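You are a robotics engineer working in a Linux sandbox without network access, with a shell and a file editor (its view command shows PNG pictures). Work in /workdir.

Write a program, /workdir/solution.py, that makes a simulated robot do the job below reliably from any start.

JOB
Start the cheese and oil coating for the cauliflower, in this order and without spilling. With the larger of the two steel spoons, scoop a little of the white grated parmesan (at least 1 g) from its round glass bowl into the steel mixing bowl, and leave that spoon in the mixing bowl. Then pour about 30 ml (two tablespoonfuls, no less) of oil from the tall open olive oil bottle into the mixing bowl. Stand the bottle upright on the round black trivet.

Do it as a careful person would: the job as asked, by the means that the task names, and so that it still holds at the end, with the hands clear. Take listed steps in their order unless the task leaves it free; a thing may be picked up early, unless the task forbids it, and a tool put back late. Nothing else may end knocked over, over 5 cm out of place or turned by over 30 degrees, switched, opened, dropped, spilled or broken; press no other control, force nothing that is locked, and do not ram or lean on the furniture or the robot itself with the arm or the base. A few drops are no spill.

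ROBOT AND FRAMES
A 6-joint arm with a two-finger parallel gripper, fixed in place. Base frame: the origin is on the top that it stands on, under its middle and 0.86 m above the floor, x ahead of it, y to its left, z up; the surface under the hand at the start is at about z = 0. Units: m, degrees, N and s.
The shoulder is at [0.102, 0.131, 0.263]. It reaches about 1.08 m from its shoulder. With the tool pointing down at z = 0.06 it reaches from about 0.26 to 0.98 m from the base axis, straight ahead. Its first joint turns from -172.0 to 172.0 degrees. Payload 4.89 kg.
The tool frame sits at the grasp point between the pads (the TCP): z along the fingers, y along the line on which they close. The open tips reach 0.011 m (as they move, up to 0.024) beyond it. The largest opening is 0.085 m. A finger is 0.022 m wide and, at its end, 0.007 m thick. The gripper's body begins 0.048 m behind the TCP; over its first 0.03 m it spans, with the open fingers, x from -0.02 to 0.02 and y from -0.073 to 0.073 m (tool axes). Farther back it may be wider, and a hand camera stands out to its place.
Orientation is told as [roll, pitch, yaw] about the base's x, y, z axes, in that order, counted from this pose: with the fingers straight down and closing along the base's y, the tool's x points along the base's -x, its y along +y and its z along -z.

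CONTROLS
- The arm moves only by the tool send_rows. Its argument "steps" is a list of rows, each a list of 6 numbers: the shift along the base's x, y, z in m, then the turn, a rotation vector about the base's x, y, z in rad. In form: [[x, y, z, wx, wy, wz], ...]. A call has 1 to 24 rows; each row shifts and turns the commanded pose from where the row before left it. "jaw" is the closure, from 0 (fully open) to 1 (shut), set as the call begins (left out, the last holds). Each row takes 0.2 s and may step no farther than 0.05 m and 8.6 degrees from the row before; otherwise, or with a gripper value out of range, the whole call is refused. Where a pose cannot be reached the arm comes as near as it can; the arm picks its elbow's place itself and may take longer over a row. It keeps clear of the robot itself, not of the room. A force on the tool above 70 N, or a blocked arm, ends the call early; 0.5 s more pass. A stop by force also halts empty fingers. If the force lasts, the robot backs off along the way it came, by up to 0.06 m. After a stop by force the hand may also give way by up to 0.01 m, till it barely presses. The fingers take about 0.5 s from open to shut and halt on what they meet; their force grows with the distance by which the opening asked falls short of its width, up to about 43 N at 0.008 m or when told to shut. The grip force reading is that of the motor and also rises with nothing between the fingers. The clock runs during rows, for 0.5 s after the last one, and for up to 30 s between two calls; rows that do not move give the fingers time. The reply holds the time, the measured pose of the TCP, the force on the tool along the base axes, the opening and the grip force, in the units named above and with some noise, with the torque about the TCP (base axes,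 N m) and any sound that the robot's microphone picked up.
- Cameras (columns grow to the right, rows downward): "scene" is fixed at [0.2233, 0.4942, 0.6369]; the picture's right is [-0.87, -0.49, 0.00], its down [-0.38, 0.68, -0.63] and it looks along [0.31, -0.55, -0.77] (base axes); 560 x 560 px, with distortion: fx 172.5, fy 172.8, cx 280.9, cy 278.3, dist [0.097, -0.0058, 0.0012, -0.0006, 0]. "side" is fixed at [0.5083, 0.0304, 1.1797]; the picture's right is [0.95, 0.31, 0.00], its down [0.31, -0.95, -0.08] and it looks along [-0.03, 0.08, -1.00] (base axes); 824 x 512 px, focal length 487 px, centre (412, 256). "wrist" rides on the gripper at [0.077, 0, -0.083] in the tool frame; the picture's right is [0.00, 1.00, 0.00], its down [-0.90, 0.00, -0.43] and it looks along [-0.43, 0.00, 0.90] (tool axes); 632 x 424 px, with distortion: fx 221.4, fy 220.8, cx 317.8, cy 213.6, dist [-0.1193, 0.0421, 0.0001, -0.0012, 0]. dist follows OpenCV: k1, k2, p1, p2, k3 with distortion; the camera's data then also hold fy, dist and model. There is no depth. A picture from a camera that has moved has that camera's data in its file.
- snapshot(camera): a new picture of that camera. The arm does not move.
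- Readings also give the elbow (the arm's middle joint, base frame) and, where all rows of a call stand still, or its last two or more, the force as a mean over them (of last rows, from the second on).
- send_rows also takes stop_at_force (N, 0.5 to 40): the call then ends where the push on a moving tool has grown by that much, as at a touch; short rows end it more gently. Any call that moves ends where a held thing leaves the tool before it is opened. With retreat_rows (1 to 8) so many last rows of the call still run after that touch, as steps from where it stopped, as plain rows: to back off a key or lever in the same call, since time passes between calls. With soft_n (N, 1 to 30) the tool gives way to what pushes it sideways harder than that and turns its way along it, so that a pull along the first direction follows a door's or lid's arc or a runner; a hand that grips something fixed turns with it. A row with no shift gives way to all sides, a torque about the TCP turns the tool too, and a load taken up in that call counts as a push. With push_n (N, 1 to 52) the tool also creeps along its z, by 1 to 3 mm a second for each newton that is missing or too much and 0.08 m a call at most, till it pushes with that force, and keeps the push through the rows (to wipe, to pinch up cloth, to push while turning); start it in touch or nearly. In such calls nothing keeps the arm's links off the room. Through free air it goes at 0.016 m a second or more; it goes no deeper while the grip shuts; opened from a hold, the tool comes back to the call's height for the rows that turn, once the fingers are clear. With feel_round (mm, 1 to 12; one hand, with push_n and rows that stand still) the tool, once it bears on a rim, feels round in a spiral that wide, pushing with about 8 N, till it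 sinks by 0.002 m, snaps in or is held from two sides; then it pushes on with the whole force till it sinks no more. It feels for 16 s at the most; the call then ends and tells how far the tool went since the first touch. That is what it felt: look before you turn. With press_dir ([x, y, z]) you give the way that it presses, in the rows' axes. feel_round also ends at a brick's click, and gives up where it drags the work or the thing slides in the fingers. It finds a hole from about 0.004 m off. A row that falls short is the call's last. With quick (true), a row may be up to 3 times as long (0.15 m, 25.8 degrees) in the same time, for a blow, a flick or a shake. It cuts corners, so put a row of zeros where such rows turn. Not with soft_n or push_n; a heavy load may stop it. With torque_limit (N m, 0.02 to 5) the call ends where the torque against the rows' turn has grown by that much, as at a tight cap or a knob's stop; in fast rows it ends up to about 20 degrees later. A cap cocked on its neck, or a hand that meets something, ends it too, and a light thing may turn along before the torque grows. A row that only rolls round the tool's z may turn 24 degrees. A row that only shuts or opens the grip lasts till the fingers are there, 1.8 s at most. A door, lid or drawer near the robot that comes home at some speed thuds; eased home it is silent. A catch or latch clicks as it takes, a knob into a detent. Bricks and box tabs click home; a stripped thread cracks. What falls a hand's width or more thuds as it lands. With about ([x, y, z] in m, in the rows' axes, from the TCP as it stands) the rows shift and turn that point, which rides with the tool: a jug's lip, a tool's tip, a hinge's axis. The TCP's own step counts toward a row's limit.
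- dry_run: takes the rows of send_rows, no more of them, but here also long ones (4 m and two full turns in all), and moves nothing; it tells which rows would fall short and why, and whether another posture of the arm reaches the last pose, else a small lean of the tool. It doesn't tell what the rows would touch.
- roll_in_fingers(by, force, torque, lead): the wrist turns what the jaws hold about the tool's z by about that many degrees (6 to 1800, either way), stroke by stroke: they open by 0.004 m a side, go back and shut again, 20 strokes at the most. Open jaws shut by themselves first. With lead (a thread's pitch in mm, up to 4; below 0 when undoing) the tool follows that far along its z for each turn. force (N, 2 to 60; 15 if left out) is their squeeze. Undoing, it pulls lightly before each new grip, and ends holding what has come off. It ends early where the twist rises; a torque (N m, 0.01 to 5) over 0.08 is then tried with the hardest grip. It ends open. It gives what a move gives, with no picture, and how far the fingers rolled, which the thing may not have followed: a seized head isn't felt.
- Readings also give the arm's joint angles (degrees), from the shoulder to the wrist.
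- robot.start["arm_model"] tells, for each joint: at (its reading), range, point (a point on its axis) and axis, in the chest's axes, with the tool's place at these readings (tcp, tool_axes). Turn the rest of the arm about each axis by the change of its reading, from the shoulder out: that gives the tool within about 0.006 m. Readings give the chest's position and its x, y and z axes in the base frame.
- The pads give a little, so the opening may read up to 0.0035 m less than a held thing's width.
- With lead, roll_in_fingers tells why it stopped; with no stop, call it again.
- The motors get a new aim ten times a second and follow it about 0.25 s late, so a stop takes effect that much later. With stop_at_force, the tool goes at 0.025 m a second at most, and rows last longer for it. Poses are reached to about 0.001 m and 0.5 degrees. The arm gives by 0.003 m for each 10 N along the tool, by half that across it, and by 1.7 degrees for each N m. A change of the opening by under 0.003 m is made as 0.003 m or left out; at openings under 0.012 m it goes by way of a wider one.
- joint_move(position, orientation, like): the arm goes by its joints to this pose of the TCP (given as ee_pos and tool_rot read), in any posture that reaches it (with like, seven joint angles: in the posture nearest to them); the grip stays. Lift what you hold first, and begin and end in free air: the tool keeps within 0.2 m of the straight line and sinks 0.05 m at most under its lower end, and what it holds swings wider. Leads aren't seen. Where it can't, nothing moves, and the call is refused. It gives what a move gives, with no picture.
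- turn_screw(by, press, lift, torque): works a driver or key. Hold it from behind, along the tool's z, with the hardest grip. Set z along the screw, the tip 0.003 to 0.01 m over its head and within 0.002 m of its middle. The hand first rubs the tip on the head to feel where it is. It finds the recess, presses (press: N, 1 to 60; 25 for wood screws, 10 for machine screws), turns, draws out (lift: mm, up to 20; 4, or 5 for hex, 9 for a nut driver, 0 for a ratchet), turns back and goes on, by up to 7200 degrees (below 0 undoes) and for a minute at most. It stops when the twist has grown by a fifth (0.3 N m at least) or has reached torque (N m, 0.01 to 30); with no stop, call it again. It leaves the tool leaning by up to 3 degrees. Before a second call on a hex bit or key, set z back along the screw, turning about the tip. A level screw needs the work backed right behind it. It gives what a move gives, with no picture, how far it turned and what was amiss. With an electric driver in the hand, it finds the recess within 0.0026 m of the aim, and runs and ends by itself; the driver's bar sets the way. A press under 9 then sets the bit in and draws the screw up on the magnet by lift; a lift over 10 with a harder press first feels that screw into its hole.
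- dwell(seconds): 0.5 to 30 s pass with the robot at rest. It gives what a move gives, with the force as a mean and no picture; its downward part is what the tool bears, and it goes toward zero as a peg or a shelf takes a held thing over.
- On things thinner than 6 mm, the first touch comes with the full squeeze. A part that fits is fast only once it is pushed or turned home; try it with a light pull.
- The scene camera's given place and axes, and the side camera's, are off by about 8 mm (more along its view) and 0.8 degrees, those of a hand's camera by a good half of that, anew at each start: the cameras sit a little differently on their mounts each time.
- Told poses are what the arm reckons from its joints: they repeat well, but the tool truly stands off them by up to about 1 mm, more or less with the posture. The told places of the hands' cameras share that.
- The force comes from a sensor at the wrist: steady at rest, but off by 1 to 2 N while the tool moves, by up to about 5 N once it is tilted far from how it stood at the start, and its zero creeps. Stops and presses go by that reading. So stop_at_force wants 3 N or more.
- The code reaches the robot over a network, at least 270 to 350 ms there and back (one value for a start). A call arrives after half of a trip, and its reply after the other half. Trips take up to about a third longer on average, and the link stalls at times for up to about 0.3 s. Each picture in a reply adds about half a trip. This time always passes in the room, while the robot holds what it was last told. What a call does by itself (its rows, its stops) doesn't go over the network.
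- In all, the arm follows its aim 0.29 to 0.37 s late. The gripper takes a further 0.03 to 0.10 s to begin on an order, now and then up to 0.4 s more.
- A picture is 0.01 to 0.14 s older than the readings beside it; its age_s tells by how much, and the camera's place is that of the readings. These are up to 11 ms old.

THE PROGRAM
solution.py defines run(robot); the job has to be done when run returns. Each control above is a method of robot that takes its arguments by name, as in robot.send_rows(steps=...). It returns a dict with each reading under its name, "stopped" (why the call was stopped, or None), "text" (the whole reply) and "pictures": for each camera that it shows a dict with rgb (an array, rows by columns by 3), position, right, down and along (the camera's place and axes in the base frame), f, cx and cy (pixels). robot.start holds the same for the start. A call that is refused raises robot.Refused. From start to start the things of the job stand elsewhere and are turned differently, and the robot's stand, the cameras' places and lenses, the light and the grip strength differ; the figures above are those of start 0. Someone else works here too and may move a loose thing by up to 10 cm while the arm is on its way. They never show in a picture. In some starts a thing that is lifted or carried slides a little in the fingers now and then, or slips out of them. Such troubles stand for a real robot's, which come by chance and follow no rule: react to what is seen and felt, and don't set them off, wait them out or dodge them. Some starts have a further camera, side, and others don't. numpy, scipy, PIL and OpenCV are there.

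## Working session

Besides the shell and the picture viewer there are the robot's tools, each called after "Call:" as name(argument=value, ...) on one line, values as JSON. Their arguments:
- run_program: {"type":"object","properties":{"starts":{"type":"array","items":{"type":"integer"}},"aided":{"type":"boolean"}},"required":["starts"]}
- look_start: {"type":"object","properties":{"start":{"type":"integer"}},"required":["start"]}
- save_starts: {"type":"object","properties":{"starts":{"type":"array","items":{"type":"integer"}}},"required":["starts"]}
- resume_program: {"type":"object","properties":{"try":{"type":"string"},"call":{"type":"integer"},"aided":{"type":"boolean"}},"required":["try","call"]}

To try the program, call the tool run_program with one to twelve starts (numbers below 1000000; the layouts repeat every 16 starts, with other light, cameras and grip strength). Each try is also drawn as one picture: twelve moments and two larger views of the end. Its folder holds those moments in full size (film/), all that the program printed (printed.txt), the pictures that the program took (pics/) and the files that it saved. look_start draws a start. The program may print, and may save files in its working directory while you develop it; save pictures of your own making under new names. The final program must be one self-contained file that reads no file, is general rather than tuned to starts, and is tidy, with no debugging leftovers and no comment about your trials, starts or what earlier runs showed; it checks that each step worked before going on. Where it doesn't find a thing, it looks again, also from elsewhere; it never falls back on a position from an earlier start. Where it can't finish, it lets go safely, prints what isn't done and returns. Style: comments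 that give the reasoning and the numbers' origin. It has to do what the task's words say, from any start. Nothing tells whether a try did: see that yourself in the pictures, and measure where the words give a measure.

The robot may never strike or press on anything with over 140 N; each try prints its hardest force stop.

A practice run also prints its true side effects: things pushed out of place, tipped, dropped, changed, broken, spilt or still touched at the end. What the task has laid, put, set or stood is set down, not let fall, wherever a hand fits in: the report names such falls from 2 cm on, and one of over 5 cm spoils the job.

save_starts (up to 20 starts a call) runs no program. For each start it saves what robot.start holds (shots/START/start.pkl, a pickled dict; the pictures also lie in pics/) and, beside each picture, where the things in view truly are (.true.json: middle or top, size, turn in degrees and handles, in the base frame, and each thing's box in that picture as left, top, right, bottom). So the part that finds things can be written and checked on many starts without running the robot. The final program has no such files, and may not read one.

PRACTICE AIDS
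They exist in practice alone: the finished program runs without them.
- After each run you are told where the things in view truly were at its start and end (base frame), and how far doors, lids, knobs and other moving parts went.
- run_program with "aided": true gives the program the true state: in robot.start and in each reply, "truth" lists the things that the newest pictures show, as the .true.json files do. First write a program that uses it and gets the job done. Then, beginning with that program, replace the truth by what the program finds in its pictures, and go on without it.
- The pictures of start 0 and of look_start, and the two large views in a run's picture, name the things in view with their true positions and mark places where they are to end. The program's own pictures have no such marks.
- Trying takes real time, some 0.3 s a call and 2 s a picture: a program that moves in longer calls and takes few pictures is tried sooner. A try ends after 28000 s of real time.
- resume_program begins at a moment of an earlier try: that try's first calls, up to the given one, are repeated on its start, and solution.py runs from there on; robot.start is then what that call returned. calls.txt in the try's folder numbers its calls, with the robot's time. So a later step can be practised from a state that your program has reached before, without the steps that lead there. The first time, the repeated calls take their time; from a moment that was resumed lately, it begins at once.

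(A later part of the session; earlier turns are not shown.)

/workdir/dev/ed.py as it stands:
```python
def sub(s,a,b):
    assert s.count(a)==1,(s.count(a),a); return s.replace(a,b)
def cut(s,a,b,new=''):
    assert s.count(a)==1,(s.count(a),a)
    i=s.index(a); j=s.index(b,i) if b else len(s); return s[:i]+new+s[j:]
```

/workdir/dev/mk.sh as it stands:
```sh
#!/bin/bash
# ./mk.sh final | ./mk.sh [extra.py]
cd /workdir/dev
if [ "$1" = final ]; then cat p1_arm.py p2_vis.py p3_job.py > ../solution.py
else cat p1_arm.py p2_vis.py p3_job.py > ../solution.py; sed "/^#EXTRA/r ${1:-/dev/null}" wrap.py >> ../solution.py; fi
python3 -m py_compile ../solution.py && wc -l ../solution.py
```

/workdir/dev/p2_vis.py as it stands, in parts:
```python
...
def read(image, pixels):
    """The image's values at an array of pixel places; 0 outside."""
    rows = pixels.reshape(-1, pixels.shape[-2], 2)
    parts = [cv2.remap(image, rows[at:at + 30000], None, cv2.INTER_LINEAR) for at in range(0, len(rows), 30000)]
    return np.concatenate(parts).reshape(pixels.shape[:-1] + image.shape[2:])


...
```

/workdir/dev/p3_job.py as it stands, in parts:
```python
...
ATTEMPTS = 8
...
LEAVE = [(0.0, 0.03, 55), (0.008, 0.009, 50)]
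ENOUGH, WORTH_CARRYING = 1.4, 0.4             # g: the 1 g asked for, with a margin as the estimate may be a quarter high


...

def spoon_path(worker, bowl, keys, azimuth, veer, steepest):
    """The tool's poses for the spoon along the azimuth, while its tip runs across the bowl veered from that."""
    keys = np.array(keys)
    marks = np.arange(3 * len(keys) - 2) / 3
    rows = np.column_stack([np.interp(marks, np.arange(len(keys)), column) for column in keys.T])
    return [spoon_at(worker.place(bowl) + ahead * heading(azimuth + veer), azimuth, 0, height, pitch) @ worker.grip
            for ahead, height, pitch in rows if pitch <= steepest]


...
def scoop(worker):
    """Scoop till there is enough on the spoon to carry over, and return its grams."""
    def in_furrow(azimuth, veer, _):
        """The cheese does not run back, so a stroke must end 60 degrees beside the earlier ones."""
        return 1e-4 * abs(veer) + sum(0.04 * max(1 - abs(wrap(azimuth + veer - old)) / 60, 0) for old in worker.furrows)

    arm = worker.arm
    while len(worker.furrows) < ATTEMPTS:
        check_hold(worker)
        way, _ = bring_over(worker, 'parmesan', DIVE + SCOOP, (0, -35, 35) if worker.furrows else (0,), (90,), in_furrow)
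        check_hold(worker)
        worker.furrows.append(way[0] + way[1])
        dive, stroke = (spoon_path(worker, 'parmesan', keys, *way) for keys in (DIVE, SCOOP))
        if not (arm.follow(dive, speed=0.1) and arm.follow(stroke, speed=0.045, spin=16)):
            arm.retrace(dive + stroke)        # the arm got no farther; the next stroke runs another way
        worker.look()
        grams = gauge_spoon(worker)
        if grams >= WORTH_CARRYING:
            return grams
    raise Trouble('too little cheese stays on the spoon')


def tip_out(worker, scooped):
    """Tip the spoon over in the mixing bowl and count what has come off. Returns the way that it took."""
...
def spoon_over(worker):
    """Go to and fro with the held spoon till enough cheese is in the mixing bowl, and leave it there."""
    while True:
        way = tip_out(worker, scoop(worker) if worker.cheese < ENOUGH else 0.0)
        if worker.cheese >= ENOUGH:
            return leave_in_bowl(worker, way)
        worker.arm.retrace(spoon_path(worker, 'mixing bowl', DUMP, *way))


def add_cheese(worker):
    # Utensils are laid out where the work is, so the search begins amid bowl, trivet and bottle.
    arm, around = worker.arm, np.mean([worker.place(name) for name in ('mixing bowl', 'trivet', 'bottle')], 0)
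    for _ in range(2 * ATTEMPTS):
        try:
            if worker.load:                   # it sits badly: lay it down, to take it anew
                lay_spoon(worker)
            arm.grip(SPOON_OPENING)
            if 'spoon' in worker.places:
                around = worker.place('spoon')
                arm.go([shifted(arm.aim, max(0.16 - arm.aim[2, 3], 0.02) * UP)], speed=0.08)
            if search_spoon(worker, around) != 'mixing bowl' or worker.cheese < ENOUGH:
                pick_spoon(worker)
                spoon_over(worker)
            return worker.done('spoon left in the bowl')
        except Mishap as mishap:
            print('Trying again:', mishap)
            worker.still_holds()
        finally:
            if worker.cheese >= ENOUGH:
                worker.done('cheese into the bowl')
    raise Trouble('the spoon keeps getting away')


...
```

```bash
cd /workdir/dev; sed -n 504,875p p3_job.py
```

```text
# it 20 mm off. With the fingers dipped, the wrist clears the mixing bowl.
GRIP_HEIGHT, SLIDE = 0.12, 0.02
BODY_GAP = 0.055, 0.066                       # the opening round its 60 mm, with the give of the pads
FOOT_HEIGHT = 0.135                           # while pouring: the lower knuckle then clears the clutter
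EARLIEST_ONSET = 82                           # the tilt at which oil that reaches the shoulder begins to run
# The oil lies flat, and can be gauged, up to 7 degrees short of where it begins to run.
GAUGED_AT = np.array([-10, -9, -8])
WANTED, LEAST = 37.0, 34.0                    # ml: 30, and a margin for the gauge's error of 2 to 3 ml


def search_bottle(worker):
    """Views from the left, the right and the middle give the bottle's place and how it is turned."""
    for attempt in range(3):
        views, radial = [], azimuth_of(worker.place('bottle') - SHOULDER)
        for aside in (40, -40, 0):
            for share, distance in product((1, 0.75, 0.5, 0.25), (0.43 + 0.05 * attempt, 0.5 + 0.05 * attempt)):
                axes = fingers_level(radial + share * aside, 50 - CAMERA_LEAN)
                sight = cos(50) * heading(radial + share * aside) - sin(50) * UP
                T = pose(worker.place('bottle') + 0.1 * UP - distance * sight - axes @ CAMERA, axes)
                if worker.room([T]) > 0.025 and worker.route(T):
                    worker.travel(T)
                    views.append(worker.look())
                    break
        bottle, score = find_bottle(views, worker.place('bottle'), SEARCH + 0.06 * attempt) if views else (None, 0)
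        if score > FINDERS['bottle'][1]:
            on_trivet = np.linalg.norm(bottle[:3, 3] - worker.place('trivet')) < TRIVET_RADIUS
            worker.places['bottle'] = shifted(bottle, on_trivet * TRIVET_HEIGHT * UP)
            return
    raise Trouble('no upright bottle was found')


def measure_bottle(worker):
    """Measure how the bottle sits in the pads. Tells whether they are seen and felt to hold its body."""
    worker.look()
    view = worker.view_of_load(softness=1.2)
    bottle, score = held_bottle(view, view.tool @ inverse(worker.first_grip))
    worker.grip = inverse(bottle) @ view.tool
    return score > STANDS and worker.arm.gap > BODY_GAP[0]


def check_bottle(worker):
    if not measure_bottle(worker) or abs(worker.grip[2, 3] - GRIP_HEIGHT) > SLIDE:
        raise Mishap('the bottle has slid in the fingers')


def bottle_grip(short=0.0, dip=10):
    """The held bottle's x axis is taken along the fingers, as its four faces are alike in shape."""
    return pose(GRIP_HEIGHT * UP - short * X, fingers_level(0, dip))


def approach(worker, option):
    """The tool's way to the bottle from 0.15 m off, a pose that turns it to face the hand, and the way up."""
    face, askew, short, dip = option
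    grasp, turned = (worker.places['bottle'] @ standing(np.zeros(3), face + by) @ bottle_grip(short, dip)
                     for by in (askew, 2 * askew))
    back = -flat(grasp[:3, 2])
    return [shifted(grasp, 0.11 * UP + 0.15 * back), *line(shifted(grasp, 0.03 * UP + 0.085 * back), grasp, 4), turned,
            shifted(grasp, 0.02 * UP), shifted(grasp, 0.11 * UP + 0.03 * back)]


def plan_grip(worker):
    """Which face the hand comes to, how far askew, how far short of the axis it stops, and its dip.

    The last three help at the edge of the arm's reach.
    """
    options = [(face, askew, short, dip) for face in (0, 90, 180, 270) for askew in range(-28, 29, 7)
               for short, dip in ((0, 10), (0.012, 10), (0.012, 0))]
    return worker.choose(options, lambda option: approach(worker, option),
                         lambda option: abs(option[1]) / 700 + option[2] - option[3] / 500, without=['bottle'])


def take_bottle(worker):
    arm, option = worker.arm, plan_grip(worker)
    for stage in (0, 1):                      # it may be moved meanwhile, so the hand looks twice as it nears
        worker.travel(approach(worker, option)[stage])
        bottle, score = fit_bottle([worker.look()], worker.places['bottle'], [0.002, 0.002, 0, 1, 0, 0])
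        if score < STANDS:
            raise Mishap('the bottle is no longer where it stood')
        worker.places['bottle'] = bottle
    _, *path, turned, raised, lifted = approach(worker, option)
    arm.go(path, speed=0.06)
    if option[1]:                             # friction would keep it askew in the pads, so it is turned where it stands
        arm.grip(0)
        arm.go([turned], spin=15)
        arm.grip(FULL_OPENING)
        arm.go(path[-1:], spin=15)
    worker.take('bottle', bottle_grip(*option[2:]), *BODY_GAP)
    arm.go([raised], speed=0.03)
    check_bottle(worker)
    arm.go([lifted], speed=0.08)
    check_bottle(worker)


def holding_bottle(worker, foot, azimuth, roll=0.0):
    """The tool's pose with the bottle's foot there, the fingers along the azimuth, rolled about them."""
    return pose(foot, turn(UP, azimuth) @ turn(X, roll)) @ worker.grip


def tilting(worker, way, tilts):
    """Tool poses that roll the bottle about its foot's height, the mouth staying over the bowl.

    The stream carries on a little, so the mouth stays 10 mm short of the middle.
    """
    azimuth, side, higher = way
    return [holding_bottle(worker, worker.place('mixing bowl') + (FOOT_HEIGHT + higher) * UP
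                           + (BOTTLE_HEIGHT + 0.01) * sin(tilt) * heading(azimuth + 90 * side), azimuth, side * tilt)
            for tilt in tilts]


def plan_pour(worker):
    """The way to tilt: the fingers' azimuth, the side, and how much higher it must be to clear the spoon."""
    radial = azimuth_of(worker.place('mixing bowl') - SHOULDER)
    ways = [(radial + by, side, higher) for by in range(-80, 81, 8) for side in (-1, 1) for higher in (0, 0.04)]
    return worker.choose(ways, lambda way: tilting(worker, way, range(0, 91, 10)),
                         lambda way: 1.5e-4 * abs(way[0] - radial) + 0.7 * way[2], floor=0)


def space_for_oil(worker):
    """Balls round all that taking the bottle and pouring will sweep, planned ahead on a copy of the worker."""
    ahead = copy(worker)
    ahead.arm, ahead.load = copy(worker.arm), None
    ahead.arm.posture, ahead.arm.gap = FLIPPED, FULL_OPENING
    ahead.route = lambda goal, onward: True   # the way there depends on where the arm will then be
    ahead.places = {name: T for name, T in worker.places.items() if name != 'spoon'}
    balls = [np.zeros((1, 4))]
    with suppress(NoRoom):                    # closer looks may still show a way
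        balls.append(ahead.swept(approach(ahead, plan_grip(ahead))))
    ahead.load, ahead.grip = 'bottle', bottle_grip()
    with suppress(NoRoom):
        balls.append(ahead.swept(tilting(ahead, plan_pour(ahead), range(0, 91, 10))))
    return np.vstack(balls)


def come_to_pour(worker):
    """Carry the bottle over the mixing bowl, and return the way to tilt it."""
    before = worker.place('mixing bowl')
    worker.locate('mixing bowl', tilting(worker, plan_pour(worker), [0])[0])
    if np.linalg.norm(worker.place('mixing bowl') - before) > 0.015:      # then the spoon has moved with it
        worker.places['spoon'] = leaning_spoon([worker.view], 'mixing bowl', worker.place('mixing bowl'))[0]
    way = plan_pour(worker)
    worker.travel(tilting(worker, way, [0])[0])
    return way


class Gauge:
    """Reads the oil in the tilted bottle at one pose of the tool, so that all readings err alike."""

    def __init__(self, worker, oil, stand):
        self.worker, self.oil, self.stand = worker, oil, stand
        self.prints = self.surface = self.to_tool = None

    def read(self):
        """The ml in the bottle, or NaN if the oil's line does not show."""
        worker = self.worker
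        worker.arm.go([self.stand], spin=10)
        worker.look()
        view = worker.view_of_load()
        if self.prints is None:
            self.prints, self.to_tool = contour_prints(view, worker.held()[None]), inverse(view.told) @ view.tool
        tool = view.told @ self.to_tool       # the hand settles by some tenths of a millimetre after its reading
        bottle = track_bottle(view, tool @ inverse(worker.grip), worker.grip[:3, 3], self.prints)[0]
        worker.grip = inverse(bottle) @ tool
        surface, score = oil_surface(view, bottle, self.surface)
        if score < OIL_SHOWS:
            return np.nan
        self.surface = surface
        return self.oil.volume(bottle[2, :3], surface)


def middle_of(readings):
    """The median of the readings that came to something."""
    if np.isnan(readings).all():
        raise Mishap("the oil's surface does not show")
    return np.nanmedian(readings)


def steady(gauges, earlier=0.0):
    """Readings that agree within 7 ml, or have fallen alike from earlier ones. They differ while the oil sways."""
    for _ in range(3):
        readings = np.array([gauge.read() for gauge in gauges])
        if np.ptp(readings - earlier) < 7:
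            break
    return readings


def pour_portion(worker, way, oil, volume, portion):
    """One call times the flow exactly. Returns its seconds: 0.1 for each ml, and 0.8 while tilting in and out."""
    still = round(portion / 2)
    seconds = 0.2 * still + 0.8
    top = oil.tilt_for(volume - oil.clinging - oil.head_for(portion, seconds))
    short = [7.5, 5, 2.5, 0.8, 0] + [0] * still + [0.8, 2.5, 5, 8.5, 12, 14]
    oil.before = volume
    if not worker.arm.send(tilting(worker, way, top - np.array(short))):
        raise Trouble('the arm did not follow the pour')
    worker.arm.rest(3.0)                      # for the oil to calm down
    return seconds


def first_readings(worker, way, oil):
    """Gauges at three tilts that suit the fill, and their readings. The tilts are found from below."""
    onset = EARLIEST_ONSET
    worker.arm.go(tilting(worker, way, np.linspace(0, onset + GAUGED_AT[0], 10)), speed=0.15, spin=25)
    check_bottle(worker)
    for _ in range(3):
        gauges = [Gauge(worker, oil, stand) for stand in tilting(worker, way, onset + GAUGED_AT)]
        readings, assumed = steady(gauges), onset
        if np.isnan(readings).all():          # the line of a low fill still lies behind the label
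            onset += 2
        else:
            onset = oil.tilt_for(middle_of(readings) - oil.clinging)
        if abs(onset - assumed) < 1:
            break
    return gauges, readings


def pour_portions(worker, way, oil):
    """Pour in shrinking portions, for each may come out a third off, and gauge after each."""
    gauges, first = first_readings(worker, way, oil)
    volume = middle_of(first)
    oil.book(volume)                          # a mishap may have kept the last portion from being gauged
    for _ in range(ATTEMPTS):
        if oil.poured >= LEAST or not worker.still_there('mixing bowl'):
            return
        if abs(worker.grip[2, 3] - GRIP_HEIGHT) > SLIDE:
            raise Mishap('the bottle has slid in the fingers')
        portion = np.clip(0.75 * (WANTED - oil.poured), 4, 20)
        seconds = pour_portion(worker, way, oil, volume, portion)
        volume = middle_of(first) + middle_of(steady(gauges, first) - first)
        oil.mend(oil.book(volume), portion, seconds)


def pour(worker, oil):
    arm = worker.arm
    for _ in range(3):
        way = come_to_pour(worker)
        try:
            pour_portions(worker, way, oil)
        finally:                              # whatever happened, the bottle comes upright
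            holding, arm.holding = arm.holding, 0.0
            arm.follow(tilting(worker, way, np.linspace(tilt_of(worker.held()), 0, 10)), speed=0.15, spin=25)
            arm.holding = holding
        if oil.poured >= LEAST:
            return
    raise Trouble(f'only {oil.poured:.0f} ml of oil ran out')


def set_down(worker, bottle, doubt=0.0):
    """Lower the bottle to that pose till it bears, then open and draw back. Tells whether anything bore it.

    It may slide at any time, and may hang lower than reckoned by the doubt, so the hand feels its way.
    """
    arm, down = worker.arm, bottle @ worker.grip
    worker.travel(shifted(down, (0.08 + doubt) * UP))
    if arm.follow([shifted(down, -0.008 * UP)], speed=0.012, stop_at_force=5):
        arm.go([shifted(down, 0.08 * UP)], speed=0.08)
        return False
    worker.let_go(FULL_OPENING)
    worker.places['bottle'] = bottle
    back_off(worker)
    return True


def put_back(worker):
    """Stand the bottle where it first stood. If its 7 N are off the hand and its foot bears, it stays there."""
    arm = worker.arm
    if arm.borne < worker.unladen + 3.5 and not arm.follow([shifted(arm.aim, -0.01 * UP)], speed=0.012, stop_at_force=5):
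        worker.let_go(FULL_OPENING)
        return back_off(worker)
    doubt = 0 if measure_bottle(worker) else BOTTLE_HEIGHT - worker.grip[2, 3]
    arm.go([shifted(arm.aim, doubt * UP)], speed=0.08)
    if not set_down(worker, worker.homes['bottle'], doubt):
        raise Mishap('the bottle does not meet the table')


def back_off(worker):
    """Draw the open fingers away from the bottle."""
    arm = worker.arm
    arm.go([shifted(arm.aim, 0.03 * UP - 0.085 * flat(arm.aim[:3, 2]))], speed=0.06)


def set_on_trivet(worker):
    def on_trivet(azimuth):
        return pose(worker.place('trivet') + TRIVET_HEIGHT * UP, turn(UP, azimuth))

    def descent(azimuth):
        down = on_trivet(azimuth) @ worker.grip
        return line(shifted(down, 0.08 * UP), down) + [shifted(down, 0.03 * UP - 0.085 * heading(azimuth))]

    def plan():
        radial = azimuth_of(worker.place('trivet') - SHOULDER)
        return worker.choose(radial + np.arange(-50, 51, 10), descent, lambda azimuth: 1e-4 * abs(azimuth - radial), floor=-1)

    for _ in range(3):
        worker.locate('trivet', descent(plan())[0])
        check_bottle(worker)
        if set_down(worker, on_trivet(plan())):
            break
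    else:
        raise Trouble('the bottle does not meet the trivet')
    stands = fit_bottle([worker.look()], worker.places['bottle'], [0.002, 0.002, 0.002, 1, 0, 0])[1] > STANDS
    aim = worker.arm.aim
    worker.locate('trivet', aim, [fingers_level(azimuth_of(aim[:3, 2]), dip) for dip in (10, 25, 40)])
    if not stands or np.linalg.norm(worker.place('bottle') - worker.place('trivet')) > TRIVET_RADIUS - 0.045:
        raise Mishap('the bottle does not stand wholly on the trivet')


def add_oil(worker):
    arm, oil = worker.arm, Oil()
    arm.grip(FULL_OPENING)
    radial = azimuth_of(worker.place('bottle') - SHOULDER)
    worker.travel(pose(0.55 * heading(radial) + 0.45 * UP, fingers_down(radial)))
    arm.change_posture(pose(0.62 * heading(radial) + 0.47 * UP, fingers_level(radial, 20)), FLIPPED)
    for _ in range(ATTEMPTS):
        try:
            if worker.load:                   # it has slid, and is to be taken anew
                put_back(worker)
            search_bottle(worker)
            take_bottle(worker)
            if oil.poured < LEAST:
                pour(worker, oil)
            worker.done('oil into the bowl')
            set_on_trivet(worker)
            return worker.done('bottle on the trivet')
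        except Mishap as mishap:
            print('Trying again:', mishap)
            if not worker.still_holds():
                arm.grip(FULL_OPENING)
                back_off(worker)
    raise Trouble('the bottle keeps getting away')


def give_up(worker):
    """Put what is held back where it was taken from, or else straight down, and lift the hand clear."""
    arm = worker.arm
    if not worker.still_holds():
        return
    with suppress(Trouble):
        (lay_spoon if worker.load == 'spoon' else put_back)(worker)
    if worker.load:
        arm.holding = 0.0
        arm.follow([shifted(arm.aim, -arm.aim[2, 3] * UP)], speed=0.012, stop_at_force=4)
        worker.let_go(min(arm.gap + 0.024, FULL_OPENING))
    arm.go([shifted(arm.aim, 0.02 * UP - 0.06 * arm.aim[:3, 2])], speed=0.06)


def run(robot):
    worker = Worker(robot)
    try:
        worker.survey()
        add_cheese(worker)
        add_oil(worker)
    except (Trouble, robot.Refused) as trouble:
        print(f"Stopped: {trouble}. Not done: {', '.join(worker.todo)}.")
        try:
            give_up(worker)
        except (Trouble, robot.Refused) as trouble:
            print(f'The hand could not be cleared: {trouble}.')
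```

```bash
cd /workdir/dev; cat wrap.py | head -90; grep -h "held_bottle" ../runs/02[789]_start*/log.txt | head -5
```

```text
# ---- DEV WRAPPER
import builtins, pickle, sys as _sys, time as _time, warnings, traceback as _tb
warnings.filterwarnings('ignore')
np.set_printoptions(precision=4, suppress=True, linewidth=200)
_L = open('log.txt', 'w'); _T0 = _time.time()
def log(*a): builtins.print(*a, file=_L, flush=True)
def print(*a): log('PRINT', *a); builtins.print(*a)
def _who():
    f = _sys._getframe(2); names = []
    while f: names.append(f.f_code.co_name); f = f.f_back
    return [n for n in names if n not in ('g', 'look', 'send', 'follow', 'go', 'w', 'look_at', '_run_code', 'rest', 'measure_bottle', 'run', '<module>')][:2]
_NAMES = {'mixing bowl': 'small mixing bowl', 'parmesan': 'parmesan bowl', 'trivet': 'trivet', 'bottle': 'olive oil bottle', 'spoon': 'spoon', 'cauliflower': 'cauliflower'}
class _Proxy:
    def __init__(s, r): s._r = r; s.start = r.start; s.Refused = r.Refused; s.n = 0; s.last = r.start; s.truth = {}; s._t(r.start); pickle.dump(dict(r.start, last={a: b for a, b in r.start.items() if a not in ('pictures', 'truth')}), open('v000_start.pkl', 'wb'))
    def _t(s, rep):
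        for t in rep.get('truth', []):
            o = s.truth.get(t['name'])
            if o and t['name'] in ('small mixing bowl', 'parmesan bowl', 'trivet', 'cauliflower') and np.linalg.norm(np.subtract(o['centre'], t['centre'])) > 0.002: log('   !!MOVED', t['name'], o['centre'], t['centre'])
            s.truth[t['name']] = t
    def __getattr__(s, name):
        f = getattr(s._r, name)
        def g(**k):
            s.n += 1; who = _who()
            try: rep = f(**k)
            except s._r.Refused as e:
                log('#%d %s REFUSED %s' % (s.n, name, e)); raise
            s._t(rep)
            if name == 'snapshot':
                d = dict(rep); d['last'] = {a: b for a, b in s.last.items() if a not in ('pictures', 'truth')}
                d['state'] = dict(mount=WORKER.mount.copy(), load=WORKER.load, grip=WORKER.grip.copy(), places=dict(WORKER.places))
                pickle.dump(d, open('v%03d_%s.pkl' % (s.n, '-'.join(who)), 'wb')); log('#%d snap %s' % (s.n, who))
            elif name == 'dry_run':
                if 'would fall short' in rep: log('#%d DRY %s %s' % (s.n, who, rep['text'][:200].replace('\n', ' ')))
            elif 'ee_pos' in rep:
                s.last = rep
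                log('#%d %s %s%s t=%.1f real=%d p=%s q=%s F=%s gap=%s %s %s' % (s.n, who[0], name[:5], len(k['steps']) if 'steps' in k else '', rep['time'], _time.time() - _T0, rep['ee_pos'], [int(x) for x in rep['joint angles']], rep.get('mean force', rep['force']), rep['finger_gap'], rep['stopped'] or '', rep.get('sound', '')))
            return rep
        return g
def _vs(name, T):
    t = PROXY.truth.get(_NAMES[name])
    if not t: return str(T[:3, 3])
    c = apply(T, np.array([0, 0, t['size'][2] / 2]))
    e = Rotation.from_matrix(T[:3, :3]).as_euler('ZYX', degrees=True)
    return '%s err=%s yaw %.0f/%s pitch,roll %.0f,%.0f/%s' % (np.round(T[:3, 3], 3), np.round(1000 * (c - t['centre'])).astype(int), e[0], t.get('yaw'), e[1], e[2], t.get('tilt'))
_depth = [0]
def _spy(f, name, label):
    def w(*a, **k):
        t = _time.process_time(); _depth[0] += 1
        try: r = f(*a, **k)
        finally: _depth[0] -= 1
        if _depth[0] == 0:
            if name is None: log('   ', label, np.round(r, 4))
            else:
                for T, sc in (r[:2] if isinstance(r, list) else [r]): log('   ', label, '%.2f' % sc, _vs(a[1] if name == 'RIM' else name, T), 'cpu %.1f' % (_time.process_time() - t))
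        return r
    return w
for _n in list(FINDERS): FINDERS[_n] = (_spy(FINDERS[_n][0], _n, 'find ' + _n), FINDERS[_n][1])
for _f, _n in (('fit_spoon', 'spoon'), ('fit_bottle', 'bottle'), ('find_bottle', 'bottle'), ('lying_spoons', 'spoon'), ('leaning_spoon', 'spoon'), ('find_cauliflower', 'cauliflower'), ('oil_surface', None), ('held_bottle', 'bottle'), ('track_bottle', 'bottle'), ('heap_on', None), ('calibrate', None), ('held_spoon', 'spoon'), ('spoon_in_space', 'spoon'), ('fit_rim', 'RIM')):
    if _f in globals(): globals()[_f] = _spy(globals()[_f], _n, _f)
_init, _choose = Worker.__init__, Worker.choose
def _init2(s, robot):
    global WORKER
    WORKER = s; _init(s, robot)
def _choose2(s, options, path_of, *a, **r):
    o = _choose(s, options, path_of, *a, **r); log('    choose', o, 'room %.3f' % s.room(path_of(o), **{k: v for k, v in r.items() if k != 'cost'})); return o
Worker.__init__, Worker.choose = _init2, _choose2
_gread, _mend, _gspoon, _tip = Gauge.read, Oil.mend, gauge_spoon, tip_out
def _gread2(s):
    v = _gread(s); log('    VOLUME %.1f tilt %.2f grip %s' % (v, tilt_of(s.worker.held()), np.round(s.worker.grip[:3, 3] * 1000, 1))); return v
def _mend2(s, m, e, t):
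    _mend(s, m, e, t); log('    PORTION measured %.1f expected %.1f poured %.1f clinging %.1f' % (m, e, s.poured, s.clinging))
def gauge_spoon(w):
    g = _gspoon(w); d, a = apart(w.grip, SPOON_GRIP); log('    GRAMS %.2f off %.1f mm %.1f deg' % (g, 1000 * d, a)); return g
def tip_out(w, g):
    a = _tip(w, g); log('    CHEESE %.2f' % w.cheese); return a
Oil.mend, Gauge.read = _mend2, _gread2
import os as _os
START = int(_os.getcwd().split('start')[-1].split('/')[0] or 0) if 'start' in _os.getcwd() else 0
#EXTRA
_run = run
def run(robot):
    global PROXY
    PROXY = _Proxy(robot)
    try: _run(PROXY)
    except Exception: log(_tb.format_exc()); raise
    log('mount', WORKER.mount[:3, 3] * 1000)
    held_bottle 0.46 [ 0.868 -0.129  0.019] err=[0 1 0] yaw -17/-16.0 pitch,roll 1,-0/0 cpu 1.1
    held_bottle 0.46 [ 0.837 -0.119  0.108] err=[ 0 -1 -2] yaw -17/-16.0 pitch,roll 1,-0/0 cpu 1.2
    held_bottle 0.49 [0.611 0.107 0.134] err=[ 0  0 -3] yaw -46/-47.0 pitch,roll -0,72/72 cpu 1.2
    held_bottle 0.52 [0.418 0.418 0.129] err=[0 0 0] yaw 6/7.0 pitch,roll 0,-0/1 cpu 1.1
    held_bottle 0.41 [ 0.671 -0.673  0.019] err=[ 3  2 -1] yaw -32/-125.0 pitch,roll -4,0/0 cpu 1.0
```

```bash
cd /workdir/dev; grep -H "held_bottle" ../runs/02[89]_start*/log.txt | sed 's/.*start//; s/\/log.txt: *held_bottle//' | sort -k2 -n | head -14; grep -H "held_bottle" ../runs/02[89]_start*/log.txt | awk '{print $3}' | sort -n | awk '{a[NR]=$1} END{print NR, a[int(NR*.1)], a[int(NR*.5)], a[int(NR*.9)]}'; grep -n "STANDS" p2_vis.py; sed -n '/^def held_bottle/,/^def /p' p2_vis.py
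```

```text
367 0.23 [0.858 0.035 0.022] err=[-6 -1  2] yaw 16/16.0 pitch,roll 0,0/1 cpu 0.8
367 0.23 [0.859 0.035 0.022] err=[-6 -1  2] yaw 16/16.0 pitch,roll 0,0/1 cpu 0.8
369 0.36 [ 0.634 -0.658  0.109] err=[-1 -2 -1] yaw -31/-124.0 pitch,roll -0,0/0 cpu 0.7
369 0.36 [ 0.66  -0.673  0.02 ] err=[ 0 -2  1] yaw -31/-124.0 pitch,roll -0,0/0 cpu 0.8
351 0.37 [0.662 0.19  0.136] err=[ 0 -2  0] yaw 41/41.0 pitch,roll 0,-0/0 cpu 0.7
351 0.37 [0.863 0.036 0.019] err=[ 0 -2 -1] yaw 17/16.0 pitch,roll 0,0/0 cpu 0.8
352 0.37 [ 0.839 -0.122  0.111] err=[ 0 -1  1] yaw -14/-15.0 pitch,roll 0,0/0 cpu 0.7
359 0.37 [ 0.775 -0.704  0.045] err=[-3  0 -1] yaw -57/125.0 pitch,roll -0,0/0 cpu 0.8
359 0.37 [ 0.775 -0.704  0.045] err=[-3  0 -1] yaw -57/125.0 pitch,roll -0,0/0 cpu 0.8
360 0.37 [ 1.035 -0.063  0.02 ] err=[0 0 1] yaw -22/-114.0 pitch,roll -0,0/0 cpu 0.8
364 0.37 [0.852 0.193 0.021] err=[ 1 -1  1] yaw -9/-103.0 pitch,roll 0,-0/0 cpu 0.8
366 0.37 [ 0.716 -0.8    0.019] err=[-2 -1  0] yaw -59/124.0 pitch,roll -0,0/0 cpu 0.7
351 0.38 [ 0.849 -0.022  0.133] err=[ 0 -2  1] yaw 41/41.0 pitch,roll -0,-72/72 cpu 1.0
356 0.38 [ 0.708 -0.095  0.132] err=[-1  1  2] yaw 10/-82.0 pitch,roll 0,-72/72 cpu 0.9
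100 0.37 0.44 0.53
607:LIES, LEANS, HELD, STANDS, RIM_SHOWS, OIL_SHOWS = 0.22, 0.34, 0.24, 0.27, 0.25, 0.3
def held_bottle(view, taken):
    """The bottle's pose in the pads, which keep it from turning but let it slide down from how it was taken.

    Highlights and inner edges of the glass run like its contours, but nothing does so just outside of those.
    """
    def score(poses):
        outline = bottle_outline(view, poses)
        outside = [outline_score([view], contour + side * by * taken[:3, 1])
                   for contour, side in zip(np.split(outline, 2, axis=1), (1, -1)) for by in (0.0015, 0.003)]
        astray = np.linalg.norm((poses[:, :3, 3] - taken[:3, 3]) @ taken[:3, :2], axis=1)
        return outline_score([view], outline) - 0.7 * np.maximum(outside, 0).mean(0) - 10 * astray

    slides = all_moves(x=np.arange(-4, 5, 2) / 1000, y=(-0.002, 0, 0.002), z=np.arange(-100, 10) / 1000)
    bottle = fit_best(score, taken @ slides, [0.001, 0.001, 0.001, 0, 0, 0])[0]
    return bottle, bottle_score([view], bottle[None])[0]


def contour_prints(view, poses):
```

```bash
cd /workdir/dev; cp p3_job.py p3_job_v10.py; cat > e_v11.py <<'EOF'
from ed import sub
s = open('p3_job.py').read()
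s = sub(s, '''ENOUGH, WORTH_CARRYING = 1.4, 0.4             # g: the 1 g asked for, with a margin as the estimate may be a quarter high
''', '''WORTH_CARRYING = 0.4                          # g: highlights on the bare spoon can read as 0.3
''')
s = sub(s, '''def spoon_path(worker, bowl, keys''', '''def enough_cheese(worker):
    """1 g is asked for, and the truth may be as little as 0.6 of the estimate. With no stroke left, a smaller margin does."""
    return worker.cheese >= (1.8 if len(worker.furrows) < ATTEMPTS else 1.4)


def spoon_path(worker, bowl, keys''')
s = sub(s, "        if grams >= WORTH_CARRYING:\n", "        if grams >= WORTH_CARRYING or enough_cheese(worker):\n")
s = sub(s, '''        way = tip_out(worker, scoop(worker) if worker.cheese < ENOUGH else 0.0)
        if worker.cheese >= ENOUGH:''', '''        way = tip_out(worker, 0.0 if enough_cheese(worker) else scoop(worker))
        if enough_cheese(worker):''')
s = sub(s, "!= 'mixing bowl' or worker.cheese < ENOUGH:", "!= 'mixing bowl' or not enough_cheese(worker):")
s = sub(s, "            if worker.cheese >= ENOUGH:\n", "            if enough_cheese(worker):\n")
s = sub(s, "# ml: 30, and a margin for the gauge's error of 2 to 3 ml", "# ml: 30, and a margin of twice the gauge's error of up to 2 ml")
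open('p3_job.py', 'w').write(s)
EOF
PYTHONPATH=. python3 e_v11.py; grep -n ENOUGH *.py | grep -v "_v[0-9]" | head; ./mk.sh; awk 'length > 130' ../solution.py | wc -l; awk '{ if (length > m) m = length } END {print m}' p1_arm.py p2_vis.py p3_job.py
```

```text
x7.py:1:ENOUGH = 4.0
x7.py:13:    while w.cheese < ENOUGH:
1914 ../solution.py
13
133
```

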